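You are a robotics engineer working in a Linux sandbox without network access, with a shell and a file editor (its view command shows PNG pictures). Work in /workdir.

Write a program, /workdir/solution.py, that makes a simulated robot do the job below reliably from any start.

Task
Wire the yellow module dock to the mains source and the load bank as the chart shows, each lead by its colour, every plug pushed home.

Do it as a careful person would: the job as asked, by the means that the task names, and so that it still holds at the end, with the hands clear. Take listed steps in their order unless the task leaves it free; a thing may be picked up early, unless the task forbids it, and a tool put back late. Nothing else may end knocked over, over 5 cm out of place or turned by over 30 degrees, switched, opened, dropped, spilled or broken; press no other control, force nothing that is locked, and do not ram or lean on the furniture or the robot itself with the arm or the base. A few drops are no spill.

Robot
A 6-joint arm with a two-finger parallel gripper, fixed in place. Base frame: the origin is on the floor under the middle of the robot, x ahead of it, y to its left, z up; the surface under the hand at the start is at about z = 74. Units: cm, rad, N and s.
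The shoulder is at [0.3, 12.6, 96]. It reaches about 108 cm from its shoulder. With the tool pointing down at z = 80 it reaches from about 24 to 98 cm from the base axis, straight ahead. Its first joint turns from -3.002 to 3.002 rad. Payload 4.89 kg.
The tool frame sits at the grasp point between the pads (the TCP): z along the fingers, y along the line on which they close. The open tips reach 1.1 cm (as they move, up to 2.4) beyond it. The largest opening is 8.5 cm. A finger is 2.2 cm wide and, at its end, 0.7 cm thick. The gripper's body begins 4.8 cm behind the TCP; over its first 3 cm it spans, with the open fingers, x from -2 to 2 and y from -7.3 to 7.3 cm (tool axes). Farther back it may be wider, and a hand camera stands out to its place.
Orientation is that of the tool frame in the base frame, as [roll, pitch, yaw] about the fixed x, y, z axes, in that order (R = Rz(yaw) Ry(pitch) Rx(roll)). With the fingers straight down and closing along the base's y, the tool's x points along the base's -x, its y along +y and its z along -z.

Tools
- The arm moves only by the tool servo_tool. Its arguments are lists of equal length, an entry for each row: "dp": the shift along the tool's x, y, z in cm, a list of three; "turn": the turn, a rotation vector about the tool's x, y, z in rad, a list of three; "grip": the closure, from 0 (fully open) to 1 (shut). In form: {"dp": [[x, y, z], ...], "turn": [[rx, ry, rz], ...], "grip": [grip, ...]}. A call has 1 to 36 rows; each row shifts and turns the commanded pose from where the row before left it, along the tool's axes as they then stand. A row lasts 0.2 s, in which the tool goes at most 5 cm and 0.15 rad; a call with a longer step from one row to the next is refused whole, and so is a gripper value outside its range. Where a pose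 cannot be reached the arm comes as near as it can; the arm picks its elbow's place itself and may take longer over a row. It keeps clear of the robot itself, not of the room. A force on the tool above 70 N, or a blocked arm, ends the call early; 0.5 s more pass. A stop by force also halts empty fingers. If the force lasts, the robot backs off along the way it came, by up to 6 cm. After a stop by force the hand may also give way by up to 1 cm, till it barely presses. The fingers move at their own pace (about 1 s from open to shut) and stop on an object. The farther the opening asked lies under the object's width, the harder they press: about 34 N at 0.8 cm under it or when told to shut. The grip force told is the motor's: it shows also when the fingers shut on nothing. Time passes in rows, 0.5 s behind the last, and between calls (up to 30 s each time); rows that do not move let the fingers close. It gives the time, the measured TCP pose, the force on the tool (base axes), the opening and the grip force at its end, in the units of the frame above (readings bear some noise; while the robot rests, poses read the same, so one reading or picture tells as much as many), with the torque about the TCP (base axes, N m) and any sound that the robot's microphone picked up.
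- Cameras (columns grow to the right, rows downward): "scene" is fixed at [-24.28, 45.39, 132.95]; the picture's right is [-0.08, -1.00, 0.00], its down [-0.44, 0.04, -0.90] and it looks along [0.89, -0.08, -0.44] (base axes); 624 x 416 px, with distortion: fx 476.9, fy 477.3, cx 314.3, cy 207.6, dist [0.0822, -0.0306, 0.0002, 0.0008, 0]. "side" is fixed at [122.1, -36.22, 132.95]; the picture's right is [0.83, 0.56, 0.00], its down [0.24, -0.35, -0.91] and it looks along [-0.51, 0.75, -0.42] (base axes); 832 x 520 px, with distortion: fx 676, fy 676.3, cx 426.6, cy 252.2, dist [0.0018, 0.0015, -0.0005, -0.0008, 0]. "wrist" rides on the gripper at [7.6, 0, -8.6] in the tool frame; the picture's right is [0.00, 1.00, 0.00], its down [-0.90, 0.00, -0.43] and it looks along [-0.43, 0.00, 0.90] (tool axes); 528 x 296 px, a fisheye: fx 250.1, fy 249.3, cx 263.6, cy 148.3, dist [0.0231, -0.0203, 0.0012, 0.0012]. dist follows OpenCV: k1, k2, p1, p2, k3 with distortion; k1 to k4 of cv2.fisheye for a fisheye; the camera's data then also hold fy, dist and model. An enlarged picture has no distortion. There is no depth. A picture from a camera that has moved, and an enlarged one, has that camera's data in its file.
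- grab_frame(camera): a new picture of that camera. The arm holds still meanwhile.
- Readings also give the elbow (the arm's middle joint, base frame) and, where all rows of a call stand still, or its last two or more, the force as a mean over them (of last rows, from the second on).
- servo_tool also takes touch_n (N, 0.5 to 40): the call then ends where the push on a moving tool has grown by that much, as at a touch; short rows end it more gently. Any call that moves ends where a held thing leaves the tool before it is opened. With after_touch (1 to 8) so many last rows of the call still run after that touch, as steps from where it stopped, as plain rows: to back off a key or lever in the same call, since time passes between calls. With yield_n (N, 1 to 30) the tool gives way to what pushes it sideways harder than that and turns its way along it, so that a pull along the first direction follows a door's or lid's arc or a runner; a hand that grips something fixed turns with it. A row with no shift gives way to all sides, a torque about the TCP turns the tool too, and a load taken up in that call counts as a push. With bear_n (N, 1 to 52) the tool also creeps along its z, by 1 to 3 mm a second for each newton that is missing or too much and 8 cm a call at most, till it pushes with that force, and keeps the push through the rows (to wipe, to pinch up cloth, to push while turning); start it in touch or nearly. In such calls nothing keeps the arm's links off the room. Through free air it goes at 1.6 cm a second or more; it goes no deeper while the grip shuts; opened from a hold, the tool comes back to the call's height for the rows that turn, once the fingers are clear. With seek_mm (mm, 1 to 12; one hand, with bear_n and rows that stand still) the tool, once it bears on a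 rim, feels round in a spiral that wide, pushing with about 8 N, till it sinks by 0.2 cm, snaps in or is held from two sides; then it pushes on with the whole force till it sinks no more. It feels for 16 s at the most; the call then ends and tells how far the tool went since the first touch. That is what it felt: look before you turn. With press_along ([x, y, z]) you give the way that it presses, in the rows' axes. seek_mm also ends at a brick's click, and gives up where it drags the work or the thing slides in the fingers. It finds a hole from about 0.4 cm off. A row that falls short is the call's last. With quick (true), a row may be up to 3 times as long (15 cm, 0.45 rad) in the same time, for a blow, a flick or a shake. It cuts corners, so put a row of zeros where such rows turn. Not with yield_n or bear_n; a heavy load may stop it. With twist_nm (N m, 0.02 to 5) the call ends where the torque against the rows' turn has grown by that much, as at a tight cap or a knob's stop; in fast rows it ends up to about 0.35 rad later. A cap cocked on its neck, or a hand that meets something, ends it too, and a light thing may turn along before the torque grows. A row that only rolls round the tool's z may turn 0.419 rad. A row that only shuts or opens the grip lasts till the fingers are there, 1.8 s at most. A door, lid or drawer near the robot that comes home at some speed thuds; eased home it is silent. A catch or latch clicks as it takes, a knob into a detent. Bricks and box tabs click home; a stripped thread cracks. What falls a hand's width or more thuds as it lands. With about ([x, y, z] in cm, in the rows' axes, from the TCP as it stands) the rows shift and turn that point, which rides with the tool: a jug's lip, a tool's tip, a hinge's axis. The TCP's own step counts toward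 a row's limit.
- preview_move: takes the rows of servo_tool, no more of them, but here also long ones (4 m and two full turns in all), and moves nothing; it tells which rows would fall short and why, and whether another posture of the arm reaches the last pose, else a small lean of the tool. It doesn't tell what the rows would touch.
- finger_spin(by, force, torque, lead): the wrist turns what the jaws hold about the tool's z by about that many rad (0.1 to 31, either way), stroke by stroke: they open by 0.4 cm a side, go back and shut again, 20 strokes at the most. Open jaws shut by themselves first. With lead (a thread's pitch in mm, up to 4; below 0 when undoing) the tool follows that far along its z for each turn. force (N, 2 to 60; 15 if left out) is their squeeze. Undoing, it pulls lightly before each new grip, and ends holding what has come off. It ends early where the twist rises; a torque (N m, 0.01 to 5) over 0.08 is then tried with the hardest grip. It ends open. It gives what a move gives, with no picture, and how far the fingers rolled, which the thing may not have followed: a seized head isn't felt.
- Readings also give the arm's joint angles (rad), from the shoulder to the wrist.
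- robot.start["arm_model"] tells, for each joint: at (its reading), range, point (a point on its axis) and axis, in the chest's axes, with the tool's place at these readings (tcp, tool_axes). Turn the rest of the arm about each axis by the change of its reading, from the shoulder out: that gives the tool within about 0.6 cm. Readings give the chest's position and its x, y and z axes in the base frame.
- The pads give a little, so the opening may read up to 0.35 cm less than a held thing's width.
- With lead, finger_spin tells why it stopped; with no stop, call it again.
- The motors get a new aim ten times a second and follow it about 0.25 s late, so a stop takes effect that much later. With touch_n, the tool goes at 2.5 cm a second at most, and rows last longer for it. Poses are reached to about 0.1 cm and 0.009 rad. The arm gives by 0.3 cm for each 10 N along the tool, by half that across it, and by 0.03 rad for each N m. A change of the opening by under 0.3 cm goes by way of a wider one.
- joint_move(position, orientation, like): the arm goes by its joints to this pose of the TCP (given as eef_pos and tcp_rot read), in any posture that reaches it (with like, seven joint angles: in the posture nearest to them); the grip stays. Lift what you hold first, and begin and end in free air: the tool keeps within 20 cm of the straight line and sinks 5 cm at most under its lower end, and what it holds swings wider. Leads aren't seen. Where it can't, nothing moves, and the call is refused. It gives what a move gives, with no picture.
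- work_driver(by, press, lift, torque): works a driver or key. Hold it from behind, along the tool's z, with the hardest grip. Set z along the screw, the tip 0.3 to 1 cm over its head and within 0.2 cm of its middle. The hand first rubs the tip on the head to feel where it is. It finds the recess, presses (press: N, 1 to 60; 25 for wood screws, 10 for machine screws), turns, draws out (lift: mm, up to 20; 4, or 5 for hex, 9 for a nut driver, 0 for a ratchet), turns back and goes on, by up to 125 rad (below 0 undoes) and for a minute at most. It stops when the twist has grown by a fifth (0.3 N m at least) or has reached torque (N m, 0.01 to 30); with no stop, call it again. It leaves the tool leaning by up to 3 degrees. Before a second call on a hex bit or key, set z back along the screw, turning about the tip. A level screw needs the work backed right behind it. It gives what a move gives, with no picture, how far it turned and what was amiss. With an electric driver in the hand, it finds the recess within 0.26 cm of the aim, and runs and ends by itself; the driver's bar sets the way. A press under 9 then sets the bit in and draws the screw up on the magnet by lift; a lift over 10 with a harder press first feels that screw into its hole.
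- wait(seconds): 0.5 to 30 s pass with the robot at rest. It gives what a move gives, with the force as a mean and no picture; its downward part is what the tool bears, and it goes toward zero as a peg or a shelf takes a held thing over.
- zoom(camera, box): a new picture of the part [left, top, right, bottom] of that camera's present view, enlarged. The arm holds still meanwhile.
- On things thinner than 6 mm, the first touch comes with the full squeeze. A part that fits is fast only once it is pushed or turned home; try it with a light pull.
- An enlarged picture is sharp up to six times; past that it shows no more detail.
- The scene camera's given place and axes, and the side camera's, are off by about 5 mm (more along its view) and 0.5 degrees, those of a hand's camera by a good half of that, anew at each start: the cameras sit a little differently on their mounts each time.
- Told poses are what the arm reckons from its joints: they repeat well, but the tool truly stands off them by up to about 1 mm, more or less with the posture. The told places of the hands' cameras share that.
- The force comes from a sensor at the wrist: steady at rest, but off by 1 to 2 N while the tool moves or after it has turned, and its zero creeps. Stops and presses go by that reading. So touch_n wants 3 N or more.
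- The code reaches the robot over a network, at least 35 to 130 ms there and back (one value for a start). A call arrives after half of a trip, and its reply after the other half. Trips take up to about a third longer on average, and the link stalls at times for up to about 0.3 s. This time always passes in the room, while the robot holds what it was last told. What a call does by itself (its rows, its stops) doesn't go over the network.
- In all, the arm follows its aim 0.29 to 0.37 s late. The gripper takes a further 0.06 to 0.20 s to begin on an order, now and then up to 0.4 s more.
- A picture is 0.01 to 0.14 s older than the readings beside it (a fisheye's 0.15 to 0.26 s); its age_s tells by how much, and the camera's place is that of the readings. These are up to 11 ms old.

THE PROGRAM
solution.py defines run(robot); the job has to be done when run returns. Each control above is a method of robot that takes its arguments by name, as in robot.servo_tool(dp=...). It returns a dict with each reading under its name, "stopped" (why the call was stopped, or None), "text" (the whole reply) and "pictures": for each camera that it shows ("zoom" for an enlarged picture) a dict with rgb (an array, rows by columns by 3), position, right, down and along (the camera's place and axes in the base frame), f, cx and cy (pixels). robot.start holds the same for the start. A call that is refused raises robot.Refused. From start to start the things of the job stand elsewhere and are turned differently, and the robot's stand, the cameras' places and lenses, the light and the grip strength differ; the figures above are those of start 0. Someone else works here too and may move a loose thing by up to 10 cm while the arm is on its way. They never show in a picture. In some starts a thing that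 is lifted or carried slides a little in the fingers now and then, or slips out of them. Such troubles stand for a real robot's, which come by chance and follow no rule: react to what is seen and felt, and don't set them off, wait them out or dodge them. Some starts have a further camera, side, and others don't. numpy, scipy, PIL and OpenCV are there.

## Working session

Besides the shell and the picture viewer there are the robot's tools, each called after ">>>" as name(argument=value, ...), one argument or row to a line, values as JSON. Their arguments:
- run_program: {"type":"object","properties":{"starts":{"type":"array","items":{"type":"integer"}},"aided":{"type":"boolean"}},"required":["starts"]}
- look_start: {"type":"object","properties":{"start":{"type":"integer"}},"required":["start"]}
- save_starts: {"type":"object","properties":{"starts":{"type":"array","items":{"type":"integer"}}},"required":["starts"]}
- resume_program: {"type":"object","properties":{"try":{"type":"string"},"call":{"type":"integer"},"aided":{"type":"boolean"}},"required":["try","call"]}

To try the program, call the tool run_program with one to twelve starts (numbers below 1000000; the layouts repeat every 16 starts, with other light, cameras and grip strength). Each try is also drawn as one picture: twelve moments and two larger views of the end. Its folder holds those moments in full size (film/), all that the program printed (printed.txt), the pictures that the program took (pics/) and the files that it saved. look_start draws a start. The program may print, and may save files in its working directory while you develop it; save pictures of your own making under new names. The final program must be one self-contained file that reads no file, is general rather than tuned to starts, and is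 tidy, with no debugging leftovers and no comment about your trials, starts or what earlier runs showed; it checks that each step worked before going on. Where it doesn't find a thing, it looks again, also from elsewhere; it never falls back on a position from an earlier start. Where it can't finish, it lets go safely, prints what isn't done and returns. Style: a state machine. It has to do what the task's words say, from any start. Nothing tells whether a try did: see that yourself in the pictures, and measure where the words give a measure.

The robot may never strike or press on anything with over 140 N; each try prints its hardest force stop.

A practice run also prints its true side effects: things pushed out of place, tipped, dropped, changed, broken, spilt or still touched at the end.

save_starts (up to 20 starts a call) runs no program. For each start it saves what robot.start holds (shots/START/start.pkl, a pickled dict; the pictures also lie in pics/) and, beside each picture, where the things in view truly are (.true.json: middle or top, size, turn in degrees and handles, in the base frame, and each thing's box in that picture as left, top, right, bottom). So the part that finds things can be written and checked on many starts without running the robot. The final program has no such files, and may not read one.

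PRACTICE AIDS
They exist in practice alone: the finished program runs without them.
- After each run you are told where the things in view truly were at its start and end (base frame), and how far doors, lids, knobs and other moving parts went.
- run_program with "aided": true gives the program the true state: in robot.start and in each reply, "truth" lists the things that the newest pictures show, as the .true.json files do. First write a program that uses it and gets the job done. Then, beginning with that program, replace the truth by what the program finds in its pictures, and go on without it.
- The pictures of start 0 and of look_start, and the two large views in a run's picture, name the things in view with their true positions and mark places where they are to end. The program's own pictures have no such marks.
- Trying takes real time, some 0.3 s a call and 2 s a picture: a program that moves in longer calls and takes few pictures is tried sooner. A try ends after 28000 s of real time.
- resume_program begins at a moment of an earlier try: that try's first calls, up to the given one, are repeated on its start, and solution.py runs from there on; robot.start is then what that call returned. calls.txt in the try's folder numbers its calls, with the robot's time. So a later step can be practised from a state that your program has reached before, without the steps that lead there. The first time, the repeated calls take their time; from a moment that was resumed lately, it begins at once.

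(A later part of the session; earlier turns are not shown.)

```bash
cd /workdir && cat src/c_station.py src/d_plugs.py
```

```text
# ---------------------------------------------------------------- the panels and their sockets

# Socket rows as seen from the front: each socket's distance to the right of the row's middle.
ROWS = {"dock": {"U": -12.15, "V": -6.65, "W": -1.15, "+": 6.65, "-": 12.15},
        "source": {"U": -5.5, "V": 0.0, "W": 5.5},
        "load": {"-": -2.75, "+": 2.75}}
# Where to look for the other rows: to the right of and above the dock's.
ROW_BESIDE_DOCK = {"source": (-33.3, -4.6), "load": (31.9, -4.6)}
DOCK_ROW_HEIGHT = 12.38
BENCH_ABOUT = 74.0


def brightness(view):
    if "brightness" not in view.maps:
        view.maps["brightness"] = view.rgb.astype(np.float32) @ np.array([0.4, 0.5, 0.1], np.float32)
    return view.maps["brightness"]


def find_dock(view):
    """Rough row pose (x, y, z, heading) of the yellow bar in a wide picture, and how well it fits."""
    red, green, blue = view.rgb.astype(np.float32).transpose(2, 0, 1)
    yellow = np.clip(((np.minimum(red, green) - blue) / (np.maximum(red, green) + 20) - 0.2) / 0.2, 0, 1)
    section = [(0.0, -1.3), (0.0, 2.8), (2.8, 3.4)]
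    inner = [(s, n, h) for s in np.linspace(-14.3, 14.3, 9) for n, h in section]
    outer = [(s, n, h) for s in np.linspace(-10, 10, 6) for n, h in [(0.0, -4.0), (6.5, 4.0)]]
    outer += [(s, n, h) for s in (-18.0, 18.0) for n, h in section]
    s, n, h = np.array(inner + outer).T
    weights = np.r_[np.full(len(inner), 1 / len(inner)), np.full(len(outer), -1 / len(outer))]
    z = BENCH_ABOUT + DOCK_ROW_HEIGHT

    def scores(poses):
        cos, sin = np.cos(poses[:, 2:]), np.sin(poses[:, 2:])
        points = np.stack([poses[:, :1] + sin * s + cos * n, poses[:, 1:2] - cos * s + sin * n, z + h + 0 * cos], -1)
        return view.sample(yellow, points) @ weights

    places = combinations(np.arange(-110.0, 110, 2), np.arange(-110.0, 110, 2), [z + 1.5])
    places = places[(view.sample(cv2.dilate(yellow, np.ones((5, 5))), places) > 0.5)
                    & (np.hypot(places[:, 0], places[:, 1]) < 115)]
    if not len(places):
        return None, 0.0
    poses = np.array([(p[0], p[1], bearing(p) + turn) for p in places for turn in np.arange(-1.3, 1.31, 0.1)])
    poses = poses[np.argmax(scores(poses))] + combinations(*[np.linspace(-1, 1, 11)] * 3) * [3, 3, 0.15]
    fit = scores(poses)
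    x, y, heading = poses[fit > fit.max() - 0.03].mean(0)
    return np.array([x, y, z, heading]), float(fit.max())


def socket_centre(view, guess, heading, share=0.9):
    """The middle of a socket's dark rim near a guess, if that share of the rim shows."""
    angle, radius = np.linspace(0, 2 * np.pi, 48, endpoint=False), np.arange(0.64, 1.4, 0.02)
    right = direction(heading - np.pi / 2)
    spokes = np.cos(angle)[:, None] * right + np.sin(angle)[:, None] * UP
    terms = np.column_stack([np.ones_like(angle), np.cos(angle), np.sin(angle), np.cos(2 * angle), np.sin(2 * angle)])
    for _ in range(2):
        points = guess + spokes[:, None] * radius[:, None]
        if not view.shows(points).all():
            return None
        rise = np.gradient(cv2.GaussianBlur(view.sample(brightness(view), points), (9, 1), 1.5), axis=1)
        weight = np.clip(rise - 0.5 * rise.max(1, keepdims=True), 0, None) + 1e-9
        edge, good = weight @ radius / weight.sum(1), np.ones(len(angle), bool)
        for _ in range(3):
            shape = np.linalg.lstsq(terms[good], edge[good], rcond=None)[0]
            miss = np.abs(terms @ shape - edge)
            good = miss < max(0.03, 2 * np.median(miss))
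        guess = guess + shape[1] * right + shape[2] * UP
    return guess if np.mean(miss < 0.04) >= share and 0.8 < shape[0] < 1.25 else None


def find_row(view, pose, offsets, slack):
    """Pixels of a row's sockets, by label, sought within slack cm of the row's supposed pose."""
    span = max(abs(o) for o in offsets.values())
    grid = plane_grid(pose[:3], direction(pose[3] - np.pi / 2), -UP, span + slack + 1, slack + 1, 0.1)
    radius = np.hypot(*np.meshgrid(*[np.arange(-14, 15) * 0.1] * 2))
    pattern = np.interp(radius, [0.3, 0.4, 0.65, 0.78, 0.92, 1.08], [0.2, 0.45, 0.45, 0.15, 0.15, 1.0])
    flat = cv2.copyMakeBorder(view.sample(brightness(view), grid), 14, 14, 14, 14, cv2.BORDER_REPLICATE)
    match = cv2.matchTemplate(flat, pattern.astype(np.float32), cv2.TM_CCOEFF_NORMED) * view.shows(grid, 8)
    wide, border = cv2.dilate(match, np.ones((7, 5))), int(span * 10)
    best, cells = -1.0, None
    for scale, slant in combinations(np.arange(0.85, 1.16, 0.025), np.arange(-0.12, 0.121, 0.03)):
        steps = np.round(np.outer(list(offsets.values()), [slant, 1]) * scale * 10).astype(int)
        total = sum(np.roll(wide, tuple(-step), (0, 1)) for step in steps)[:, border:-border]
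        if total.max() > best:
            best, cells = total.max(), steps + np.unravel_index(total.argmax(), total.shape) + [0, border]
    found = {}
    for label, (row, column) in zip(offsets, cells):
        window = slice(max(row - 4, 0), max(row + 5, 0)), slice(max(column - 4, 0), max(column + 5, 0))
        if match[window].size and match[window].max() > 0.7:
            guess = grid[window].reshape(-1, 3)[match[window].argmax()]
            centre = socket_centre(view, guess, pose[3])
            if centre is not None:
                found[label] = view.project(centre)
    return found


class Station:
    """The three socket rows, fitted together with the wrist camera's mount to all sightings.

    Station coordinates are (to the right of the dock's middle, into the panels, above the bench).
    """

    def __init__(self, dock):
        self.rows = {"dock": dock}
        self.guesses = dict(self.rows)
        self.sightings = []

    @property
    def heading(self):
        return self.rows["dock"][3]

    @property
    def bench(self):
        return self.rows["dock"][2] - DOCK_ROW_HEIGHT

    @property
    def axes(self):
        return np.column_stack([direction(self.heading - np.pi / 2), direction(self.heading), UP])

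    def place(self, local):
        return np.r_[self.rows["dock"][:2], self.bench] + np.asarray(local) @ self.axes.T

    def local(self, points):
        return (points - self.place(np.zeros(3))) @ self.axes

    def expect(self, row):
        right, up = ROW_BESIDE_DOCK[row]
        self.rows[row] = self.guesses[row] = np.r_[self.place([right, 0, DOCK_ROW_HEIGHT + up]), self.heading]

    def socket(self, socket, rows=None):
        row, label = socket
        pose = (rows or self.rows)[row]
        return pose[:3] + direction(pose[3] - np.pi / 2) * ROWS[row][label]

    def inward(self, socket):
        return direction(self.rows[socket[0]][3])

    def times_seen(self, row):
        return sum(seen == row for _, seen, _ in self.sightings)

    def agrees(self, view, row, found):
        """Whether these sockets show about where they are supposed to be."""
        places = view.meet(np.array(list(found.values())), self.rows[row][:3], direction(self.rows[row][3]))
        return np.linalg.norm(places - [self.socket((row, label)) for label in found], axis=1).max() < 1.5

    def adjust(self, mount):
        """Refit the rows and the mount; returns the mount and the misfit in cm."""
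        names = list(self.rows)

        def misfit(x):
            rows = dict(zip(names, x[6:].reshape(-1, 4)))
            errors = []
            for view, row, found in self.sightings:
                points = np.array([self.socket((row, label), rows) for label in found])
                miss = view.correct(x[:6]).project(points) - np.array(list(found.values()))
                errors.append((miss / view.f).ravel() * np.linalg.norm(rows[row][:3] - view.position))
            return np.concatenate(errors)

        def residuals(x):
            drift = (x[6:].reshape(-1, 4) - [self.guesses[n] for n in names]) / [5, 5, 2, 0.1]
            return np.r_[misfit(x) / 0.04, x[:6] / [0.25, 0.25, 0.5, 0.005, 0.005, 0.005], drift.ravel()]

        x = least_squares(residuals, np.concatenate([mount] + [self.rows[n] for n in names]),
                          loss="soft_l1", x_scale="jac").x
        self.rows = dict(zip(names, x[6:].reshape(-1, 4)))
        return x[:6], float(np.sqrt(np.mean(misfit(x) ** 2)))


# ---------------------------------------------------------------- plugs and cables in pictures

PIN, BODY, BODY_RADIUS, PIN_RADIUS = 2.0, 3.8, 0.75, 0.29
HUES = {"red": (-22, 12), "brown": (13, 35), "yellow": (38, 72), "green": (105, 156), "blue": (197, 235)}
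MAT_HUE = 173.0

# The middle of the plug's body, the unit vector towards its pin and how well the pictures agree.
Plug = namedtuple("Plug", "middle axis fit")


def ramp(x, low, high):
    return np.clip((x - low) / (high - low), 0, 1)


def colour_map(view, colour):
    """How much each pixel looks like that lead (or like brass), from 0 to 1."""
    if "hsv" not in view.maps:
        view.maps["hsv"] = cv2.cvtColor(cv2.GaussianBlur(view.rgb.astype(np.float32) / 255, (0, 0), 0.7), cv2.COLOR_RGB2HSV)
    if colour not in view.maps:
        hue, saturation, value = view.maps["hsv"].transpose(2, 0, 1)
        hue = (hue + 60) % 360 - 60
        if colour == "brass":
            member = ramp(hue, 28, 38) * ramp(hue, 135, 85) * ramp(saturation, 0.08, 0.2) * ramp(value, 0.1, 0.2)
        else:
            low, high = HUES[colour]
            mat = hue[(np.abs(hue - MAT_HUE) < 16) & (saturation > 0.25)]
            if colour == "green" and mat.size > 0.15 * hue.size:
                high += np.median(mat) - MAT_HUE
            member = (ramp(hue, low - 4, low + 4) * ramp(hue, high + 4, high - 4)
                      * ramp(saturation, 0.18, 0.32) * ramp(value, 0.12, 0.24))
            if view.glare:
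                member = np.maximum(member, ramp(value, 0.9, 0.98) * ramp(np.abs(hue - MAT_HUE) + 400 * (0.15 - saturation).clip(0), 20, 40))
        view.maps[colour] = member.astype(np.float32)
    return view.maps[colour]


def plug_outline():
    """A plug's outline. Columns: along the axis from the body's middle, aside, the bulge of a rim
    seen at a slant, the outward normal (along, aside), whether it is brass, and a weight."""
    front, rows = BODY / 2, []
    for side in (-1, 1):
        rows += [(t, side * BODY_RADIUS, 0, 0, side, 0, 1) for t in np.linspace(0.2 - front, front - 0.2, 7)]
        rows += [(-front - t, side * r, 0, 0, side, 0, 1) for t, r in [(0.9, 0.40), (1.3, 0.36)]]
        rows += [(front, side * 0.5, 0.56, 0.95, side * 0.3, 0, 2), (-front - 0.15, side * 0.6, -0.2, -0.6, side * 0.8, 0, 1)]
        rows += [(front + t, side * PIN_RADIUS, 0, 0, side, 1, 1) for t in (1.0, 1.3, 1.6)]
    rows.append((front + PIN, 0, 0.1, 1, 0, 1, 4))
    return np.array(rows, float)


OUTLINE = plug_outline()
BRASS = OUTLINE[:, 5] > 0
WHOLE = OUTLINE[:, 6]
REAR = WHOLE * (OUTLINE[:, 0] < 1.0) * np.where(OUTLINE[:, 0] < -BODY / 2, 3, 1)     # what shows of a fitted plug


def outline_points(view, middles, axes):
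    """Points of the outlines of supposed plugs as this camera sees them, and their normals."""
    along, aside, bulge, normal_along, normal_aside = OUTLINE.T[:5, :, None]
    middles, axes = middles[..., None, :], axes[..., None, :]
    sight = unit(middles - view.position)
    side = unit(np.cross(axes, sight))
    centres = middles + along * axes
    slant = np.sign(np.sum((centres - view.position) * axes, -1, keepdims=True))
    points = centres + aside * side + bulge * slant * np.cross(side, axes) * -1
    return points, normal_along * np.cross(sight, side) + normal_aside * side


def outline_colours(view, colour, points):
    """The colour that belongs inside the outline, sampled at points (..., outline, 3)."""
    uv = view.project(points)
    values = np.empty(uv.shape[:-1], np.float32)
    values[..., BRASS] = sample_pixels(colour_map(view, "brass"), uv[..., BRASS, :])
    values[..., ~BRASS] = sample_pixels(colour_map(view, colour), uv[..., ~BRASS, :])
    return values


def plug_fit(views, colour, middles, axes, gap, weights=WHOLE):
    """For each supposed plug, how well its outline shows in the pictures, up to 1."""
    total, shown = 0.0, 0.0
    for view in views:
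        points, normals = outline_points(view, middles, axes)
        contrast = outline_colours(view, colour, points - gap * normals) - outline_colours(view, colour, points + gap * normals)
        seen = view.shows(middles + axes * 3.0) & view.shows(middles - axes * 2.0)
        total, shown = total + contrast @ weights / weights.sum() * seen, shown + seen
    return total / np.maximum(shown + 0.2, 1) * (1 + 0.2 / len(views))


def climb(score, start, spread, rounds, count=120):
    """Cross-entropy search for the highest score near a start."""
    random, best, cover = np.random.default_rng(0), np.array(start, float), np.diag(np.square(spread))
    for _ in range(rounds):
        trials = np.vstack([best, random.multivariate_normal(best, cover, count, method="cholesky")])
        elite = trials[np.argsort(-score(trials))[:count // 8]]
        cover = 0.3 * cover + 0.7 * (elite - best).T @ (elite - best) / len(elite)
        best = elite.mean(0)
    return best


def fit_edges(views, colour, place, start, prior, reaches=(0.3, 0.2), weights=WHOLE):
    """Adjust parameters, which place() turns into a middle and an axis, to the edges in the pictures."""
    x = np.r_[start, 0.0, 0.0]
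    for reach in reaches:
        edges = []
        for view in views:
            points, normals = outline_points(view, *place(x[:-2]))
            profile = outline_colours(view, colour, points + np.linspace(-reach, reach, 17)[:, None, None] * normals)
            inside, outside = profile[:3].mean(0), profile[-2:].mean(0)
            share = np.clip((profile - outside) / np.maximum(inside - outside, 0.1), 0, 1).mean(0)
            edge = points + normals * (2 * share - 1)[:, None] * reach
            step = view.project(edge + normals * 0.1) - view.project(edge)
            trust = ramp(inside - outside, 0.4, 0.8) * view.shows(edge, 4) * np.sqrt(weights)
            edges.append((view, view.project(edge), step * 0.1 / np.sum(step * step, -1, keepdims=True), trust))

        def residuals(x):
            fringe = np.where(BRASS, x[-1], x[-2])
            misses = [trust * (np.sum((pixel - view.project(outline_points(view, *place(x[:-2]))[0])) * across, -1) - fringe)
                      for view, pixel, across, trust in edges]
            return np.concatenate(misses + [prior(x[:-2]) * 0.04, x[-2:] * 0.8]) / 0.04

        x = least_squares(residuals, x, loss="soft_l1", max_nfev=8).x
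    return x[:-2]


def refine_plug(views, colour, plug, bench):
    def place(poses):
        return poses[..., :3], direction(poses[..., 3], poses[..., 4])

    def score(poses):
        height = poses[:, 2] - bench - BODY_RADIUS
        sunk = np.clip(np.abs(np.sin(poses[:, 4])) * BODY / 2 - height - 0.05, 0, None)
        return plug_fit(views, colour, *place(poses), 0.22) - 0.3 * sunk - 0.03 * np.tanh(np.abs(height)) - 0.05 * np.abs(poses[:, 4])

    pose = np.r_[plug.middle, bearing(plug.axis), np.arcsin(plug.axis[2])]
    pose = climb(score, pose, [0.4, 0.4, 0.4, 0.15, 0.15], 5)
    slid = pose + np.outer(np.arange(-2.5, 2.51, 0.1), np.r_[place(pose)[1], 0, 0])
    slid = np.vstack([slid, slid * [1, 1, 1, 1, -1] + [0, 0, 0, np.pi, 0]])
    rough = climb(score, slid[score(slid).argmax()], [0.2, 0.2, 0.25, 0.08, 0.1], 4)
    pose = fit_edges(views, colour, place, rough, lambda x: (x - rough) / [0.5, 0.5, 0.3, 0.2, 0.1])
    return Plug(*place(pose), float(plug_fit(views, colour, *place(pose), 0.22)))


def thick_spots(view, colour, bench):
    """Pixels at which the lead's colour is thicker than a cable."""
    depth = cv2.distanceTransform((colour_map(view, colour)[:view.free_rows] > 0.5).astype(np.uint8), cv2.DIST_L2, 5)
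    depth, spots = cv2.GaussianBlur(depth, (0, 0), 1.5), []
    while len(spots) < 12 and depth.max() > 2:
        row, column = np.unravel_index(depth.argmax(), depth.shape)
        radius, pixel = float(depth[row, column]), np.array([column, row], float)
        scale = view.f[0] / ((view.meet(pixel, UP * bench, UP) - view.position) @ view.axes[:, 2])
        if radius < 0.36 * scale:
            break
        if radius < 1.6 * scale:
            spots.append(pixel)
        cv2.circle(depth, (int(column), int(row)), int(3 * radius), 0, -1)
    return spots


def find_plugs(views, colour, bench, allowed):
    """The plugs of that colour whose places are allowed, best first."""
    guesses = combinations([0.75, 1.5, 2.5, 4.0, 6.0, 8.0, 10.0], np.arange(24) * np.pi / 12, [-0.5, 0.0, 0.5], [-0.8, 0.0, 0.8])
    axes, plugs = direction(guesses[:, 1], guesses[:, 2]), []
    for view in views:
        for pixel in thick_spots(view, colour, bench):
            ray = view.rays(pixel)
            if any(p.fit > 0.6 and np.linalg.norm(np.cross(p.middle - view.position, ray)) < 2.4 for p in plugs):
                continue
            middles = view.position + ray * (bench + guesses[:, :1] - view.position[2]) / ray[2] + axes * guesses[:, 3:]
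            keep = allowed(middles)
            if keep.any():
                fit = plug_fit(views, colour, middles[keep], axes[keep], 0.3) - 0.01 * guesses[keep, 0] - 0.08 * np.abs(guesses[keep, 2])
                if fit.max() > 0.25:
                    plugs.append(refine_plug(views, colour, Plug(middles[keep][fit.argmax()], axes[keep][fit.argmax()], 0), bench))
    found = []
    for plug in sorted(plugs, key=lambda p: -p.fit):
        if plug.fit > 0.5 and allowed(plug.middle) and not any(covers(other, plug, views) for other in found):
            found.append(plug)
    return found


def spine(plug, back=-BODY / 2 - 1.2, front=BODY / 2 + PIN):
    return plug.middle + np.linspace(back, front, 15)[:, None] * plug.axis


def covers(plug, other, views):
    """Whether the other is only this plug again, or its ghost along a line of sight."""
    sights = [unit(other.middle - view.position) for view in views if view.shows(other.middle)]
    return any(np.linalg.norm(np.cross(spine(plug, -2, 2) - other.middle, sight), axis=1).min() < 0.8 for sight in sights)


def plug_nearby(view, colour, plug):
    """A plug seen before, found again in one close picture at the same height."""
    heading, pitch = bearing(plug.axis), np.arcsin(plug.axis[2])

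    def place(x):
        return plug.middle + x[..., :3] * [1, 1, 0], direction(heading + x[..., 2], pitch)

    x = climb(lambda x: plug_fit([view], colour, *place(x), 0.18) - 0.03 * np.sum(x * x, -1), np.zeros(3), [0.25, 0.25, 0.05], 5)
    x = fit_edges([view], colour, place, x, lambda x: x / [0.5, 0.5, 0.1], (0.2, 0.15))
    return Plug(*place(x), float(plug_fit([view], colour, *place(x), 0.18)))


def plug_in_hand(view, colour, arm, expected):
    """The plug between the fingers, in the tool frame; it is taken to lie as expected unless it clearly does not."""
    start, view.glare = np.r_[expected.middle, np.arcsin(expected.axis[2])], True

    def place(x):
        return arm.position + x[..., :3] @ arm.axes.T, direction(np.pi, x[..., 3]) @ arm.axes.T

    def search(spread):
        x = climb(lambda x: plug_fit([view], colour, *place(x), 0.12) - 0.02 * np.sum(((x - start) / spread) ** 2, -1),
                  start, spread * 0.6, 8, 200)
        x = fit_edges([view], colour, place, x, lambda x: (x - start) / spread * 3, (0.15, 0.1))
        return Plug(x[:3], direction(np.pi, x[3]), float(plug_fit([view], colour, *place(x), 0.12)))

    firm, slipped = search(np.array([0.6, 0.3, 0.04, 0.015])), search(np.array([1.0, 0.3, 0.4, 0.3]))
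    log("held", start, "firm", firm.middle, "%.2f %.2f" % (firm.axis[2], firm.fit), "slipped", slipped.middle, "%.2f %.2f" % (slipped.axis[2], slipped.fit))  # dbg
    return slipped if slipped.fit > firm.fit + 0.08 else firm


def plug_in_socket(views, colour, socket, inward):
    """How far a plug of that colour stands out from being home, and how well it shows there."""
    across = np.cross(inward, UP)

    def place(x):
        return socket - inward * (BODY / 2 + x[..., :1]) + across * x[..., 1:2], inward + 0 * x[..., :1]

    trials = combinations(np.arange(-0.4, PIN, 0.05), np.arange(-0.3, 0.31, 0.1))
    x = trials[np.argmax(plug_fit(views, colour, *place(trials), 0.15, REAR) - 0.02 * np.abs(trials).sum(1))]
    x = fit_edges(views, colour, place, x, lambda y: (y - x) / 0.3, (0.2, 0.15), REAR)
    return x[0], float(plug_fit(views, colour, *place(x), 0.18, REAR))
```

```bash
cd /workdir && cat src/e_plan.py
```

```text
# ---------------------------------------------------------------- room for the hand

# What stands on the bench, as boxes (low corner, high corner) in station coordinates.
DOCK_BAR = np.array([[-15.5, 0.0, 10.2], [16.7, 4.5, 16.1]])
FURNITURE = np.array([DOCK_BAR,
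                      [[-14.6, 0.8, -1], [-12.4, 3.5, 11]], [[13.5, 0.8, -1], [15.8, 3.5, 11]],        # its legs
                      [[-16.0, -0.1, -1], [-11.2, 4.5, 0.5]], [[12.2, -0.1, -1], [17.2, 4.5, 0.5]],    # their feet
                      [[-18.8, 4.5, -1], [19.8, 40, 17]], [[-19.5, 2.5, 6], [-10, 14, 20.5]],          # module, harness
                      [[-48.8, 0.0, -1], [-23.1, 30, 12.7]], [[-23.2, 3.2, -1], [-21.3, 6.2, 1.0]],    # source, bracket
                      [[24.9, 0.0, -1], [50.3, 30, 12.7]], [[23.0, 2.5, -1], [25.0, 6.2, 1.0]]])       # load, bracket
TIPS = 2.38             # the nearly shut finger tips lie this far beyond the TCP
SHIFTING_COST = 2.0     # what it costs to take a plug twice

# A way to take hold: the TCP's position, the tool's angles, the opening, how awkward it is,
# and whether it is good for pushing the plug in or only for shifting it to a better place.
Grasp = namedtuple("Grasp", "position angles opening cost firm")


def hand_section(height, opening):
    """Half the hand's depth (x) and width (y) at a height above the finger tips."""
    half, knuckle = opening / 2, 6.1 + opening / 4
    depth = np.interp(height, [3.7, 3.8, 6.0, 6.1, 10.9, 11.0, 14.9, 15.0], [1.1, 1.45, 1.45, 2.0, 2.0, 3.75, 3.75, 4.6])
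    width = np.interp(height, [0, 0.7, 3.0, 4.6, 8.5, 10.5, 11.5, 15], [half + 0.7, half + 1.2, half + 1.5, half + 3.1, knuckle, knuckle, 4.4, 4.6])
    return depth, width


def hand_points(opening):
    """Points on the hand's outside, in the tool frame."""
    points = []
    for height in [0, 0.7, 1.8, 3, 3.8, 4.6, 6.1, 7.3, 8.5, 9.5, 10.5, 11, 12, 13.5, 15, 17, 19, 22]:
        depth, width = hand_section(height, opening)
        around = direction(np.arange(12) * np.pi / 6)[:, :2] if height >= 11 else combinations([-1, 1], [-1, -0.6, 0.6, 1])
        points += [(x * depth, y * width, height) for x, y in around]
    points += list(combinations([-5.8], [-1.6, 1.6], [11, 12.5, 14, 16]))
    points += list(combinations([6.5, 8.5, 10.4], [-1.7, 1.7], [10.7, 12.6, 14.5]))
    return np.array(points) * [1, 1, -1] + [0, 0, TIPS]


def lowest(positions, axes, opening):
    """The height of the hand's lowest point; all but the fingers count as lower than they are."""
    points = hand_points(opening)
    return positions[:, 2] + (axes[:, 2] @ points.T - 1.2 * (points[:, 2] < -2)).min(1)


def box_distance(points, box):
    beyond = np.maximum(box[0] - points, points - box[1])
    return np.linalg.norm(beyond.clip(0), axis=-1) + beyond.max(-1).clip(None, 0)


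def ridge_map(view, lead, around, blank):
    """Along the middles of a lead's parts, their radius in cm; what lies along the blank line is left out."""
    scale = view.f[0] / ((around - view.position) @ view.axes[:, 2])
    mask = (colour_map(view, lead) > 0.4).astype(np.uint8)
    if blank is not None:
        cv2.polylines(mask, [view.project(blank).round().astype(np.int32)], False, 0, int(2 * scale * (BODY_RADIUS + 0.15)))
    radius = cv2.distanceTransform(mask, cv2.DIST_L2, 5) / scale
    disc = cv2.getStructuringElement(cv2.MORPH_ELLIPSE, (2 * int(0.55 * scale) + 1,) * 2)
    return (radius * (radius > cv2.dilate(radius, disc) - 0.24)).astype(np.float32)


def cable_cloud(views, station, around, reach, top, blanks):
    """Balls (x, y, z, radius) round a place that look like the same lead in all pictures.

    blanks names the leads to look for, each with a line to leave out or None.
    """
    steps = np.arange(-reach, reach + 0.01, 0.25)
    local = station.local(around) * [1, 1, 0] + combinations(steps, steps, np.arange(0.23, top, 0.35))
    points, cloud = station.place(local[(box_distance(local, DOCK_BAR) > 2.5) & (local[:, 1] < 2.5)]), [np.zeros((0, 4))]
    points = points[np.all([view.shows(points) for view in views], 0)]
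    pixels = [view.project(points) for view in views]
    for lead, blank in blanks.items() if len(points) else ():
        radius = np.min([sample_pixels(ridge_map(view, lead, around, blank), uv) for view, uv in zip(views, pixels)], 0)
        cloud.append(np.column_stack([points, radius])[radius > 0.05])
    return np.vstack(cloud)


def cloud_round_plug(views, station, colour, plug):
    blanks = {**dict.fromkeys(HUES), "yellow": spine(plug, BODY / 2), colour: spine(plug)}
    return cable_cloud(views, station, plug.middle, 8.0, 12.0, blanks)


class Room:
    """Tells how well the hand fits between the furniture, the fitted plugs and the cables."""

    def __init__(self, station, fitted, cloud=np.zeros((0, 4))):
        self.station, self.cloud = station, cloud[::len(cloud) // 2500 + 1]
        sockets = [station.local(station.socket(socket)) for socket in fitted]
        self.boxes = list(FURNITURE) + [p + np.array([[-0.7, -5.6, -0.7], [0.7, 0, 0.7]]) for p in sockets]

    def clearance(self, positions, axes, opening):
        """The least gap to the furniture and the fitted plugs on the way in along the tool's z."""
        points = self.station.local(positions[:, None] + hand_points(opening) @ axes.transpose(0, 2, 1)).astype(np.float32)
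        way, gap = (axes[:, :, 2] @ self.station.axes)[:, None].astype(np.float32), np.full(len(points), 3.0)
        for back in (0.0, 2.0, 4.5):
            moved = points - way * back
            for box in self.boxes:
                near = np.all((moved > box[0] - 3) & (moved < box[1] + 3), -1)
                np.minimum.at(gap, np.nonzero(near)[0], box_distance(moved[near], box))
        return gap

    def clutter(self, positions, axes, opening):
        """How much cable the hand would pinch, tread on or brush."""
        x, y, z = ((self.cloud[:, :3] - positions[:, None]) @ axes).transpose(2, 0, 1)
        height, radius = TIPS - z, self.cloud[:, 3]
        depth, width = hand_section(height, opening)
        inside = ramp(np.min([depth - np.abs(x), width - np.abs(y), height], 0) + radius, -0.25, 0.1)
        weight = np.where(height < 2.0, np.where(np.abs(y) < opening / 2, 1.0, 0.5), 0.08)
        return np.sqrt(np.sum(inside * weight, 1)) / 3


def plug_frame(axis):
    side = unit(np.cross(UP, axis))
    return np.stack([axis, side, np.cross(axis, side)], -1)


def grasps_across(plug, room, facing, rolls, leans, shifts, opening):
    """Hand poses across a plug, as deep as the bench allows.

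    Returns roll, lean and shift along the plug, the positions and tool axes, how far the pads
    reach past the plug's axis, the gap to the furniture and the cost of the cables in the way.
    """
    roll, lean, shift = combinations(rolls, leans, shifts).T
    axes = plug_frame(plug.axis * facing) @ Rotation.from_euler("XY", np.column_stack([roll, -lean])).as_matrix() @ FINGERS_DOWN
    positions = plug.middle + shift[:, None] * plug.axis - axes[:, :, 2] * (TIPS - 0.5)
    sink = (room.station.bench + 0.1 - lowest(positions, axes, opening)).clip(0) / np.maximum(-axes[:, 2, 2], 0.1)
    positions = positions - axes[:, :, 2] * sink[:, None]
    overlap = 0.5 - sink + 0.6 * np.abs(np.tan(lean))
    return roll, lean, shift, positions, axes, overlap, room.clearance(positions, axes, opening), room.clutter(positions, axes, opening)


def best_grasp(options, kinematics, firm):
    for cost, position, axes, opening in sorted(options, key=lambda option: option[0])[:60]:
        if kinematics.reaches(position, tool_angles(axes)):
            return Grasp(position, tool_angles(axes), opening, float(cost), firm)
    return None


def firm_grasp(plug, room, kinematics, noise):
    """The best grasp across the plug's body from which it can be pushed into a socket."""
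    options = []
    for opening in (3.2, 2.4):
        roll, lean, shift, positions, axes, overlap, gap, clutter = grasps_across(
            plug, room, 1, np.linspace(-0.36, 0.36, 13), [0.0, 0.1, 0.2, 0.3, 0.42], [-0.1, -0.5, -1.0], opening)
        cost = (4 * (lean - 0.2) ** 2 + 2 * roll ** 2 + 0.5 * (shift + 0.5) ** 2 + 0.25 * (3.2 - opening)
                + 0.8 * ramp(gap, 1.2, 0.3) + 2.5 * ramp(overlap, 0.45, 0.15) + clutter + noise(len(gap)))
        options += [(cost[i], positions[i], axes[i], opening) for i in np.flatnonzero((gap > 0.3) & (overlap > 0.18))]
    return best_grasp(options, kinematics, True)


def shifting_grasp(plug, room, kinematics, noise):
    """The best hold of any kind on the plug, its pin or its sleeve, good enough to draw it aside."""
    options = []
    for facing in (1, -1):
        for opening, shifts in [(2.1, [-1.6, -0.6, 0.5, 1.5]), (2.8, [-1.6, -0.6, 0.5, 1.5]), (1.6, [-3.5, 3.15])]:
            roll, lean, shift, positions, axes, overlap, gap, clutter = grasps_across(
                plug, room, facing, np.linspace(-0.7, 0.7, 15), np.linspace(-0.45, 0.6, 8), shifts, opening)
            cost = (SHIFTING_COST + lean ** 2 + roll ** 2 + 0.05 * shift ** 2 + 0.2 * (2.8 - opening) + 0.1 * (facing < 0)
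                    + 0.8 * ramp(gap, 1.0, 0.25) + 2 * ramp(overlap, 0.3, -0.45) + clutter + noise(len(gap)))
            least = -0.45 if opening > 2 else -0.1
            options += [(cost[i], positions[i], axes[i], opening) for i in np.flatnonzero((gap > 0.25) & (overlap > least))]
    return best_grasp(options, kinematics, False)


def plan_grasp(plug, room, kinematics, noise=np.zeros):
    firm = firm_grasp(plug, room, kinematics, noise)
    if firm and firm.cost < SHIFTING_COST:
        return firm
    return min(filter(None, [firm, shifting_grasp(plug, room, kinematics, noise)]), key=lambda grasp: grasp.cost, default=None)


def plan_place(plug, room, reachable):
    """A free place on the bench for a plug, near where it is, and the turn that makes it easy to take there."""
    station = room.station
    here = station.local(plug.middle)
    right, inward, turn = combinations(np.clip(here[0], -40, 36) + np.arange(-6.0, 6.1, 2), np.arange(-22.0, -8.9, 1), np.arange(-0.9, 0.91, 0.3)).T
    middles, heading = station.place(np.column_stack([right, inward, 0 * turn + BODY_RADIUS])), bearing(plug.axis) + turn
    axes = plug_frame(direction(heading)) @ tool_axes([0, 0, 0.2])
    positions = middles - axes[:, :, 2] * (TIPS - 0.5)
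    way = np.hypot(right - here[0], inward - here[1])
    cost = (room.clutter(positions, axes, 4.5) + 2 * ramp(room.clearance(positions, axes, 3.2), 3.0, 0.5) + 0.08 * way
            + 0.4 * (4 - way).clip(0) + 0.4 * np.abs(turn) + 0.3 * (wrap(heading - station.heading) / 1.5) ** 2)
    for i in np.argsort(cost)[:80]:
        if reachable(middles[i], turn[i]):
            return middles[i], turn[i]
    return station.place([0.6 * here[0], -14, BODY_RADIUS]), 0.0
```

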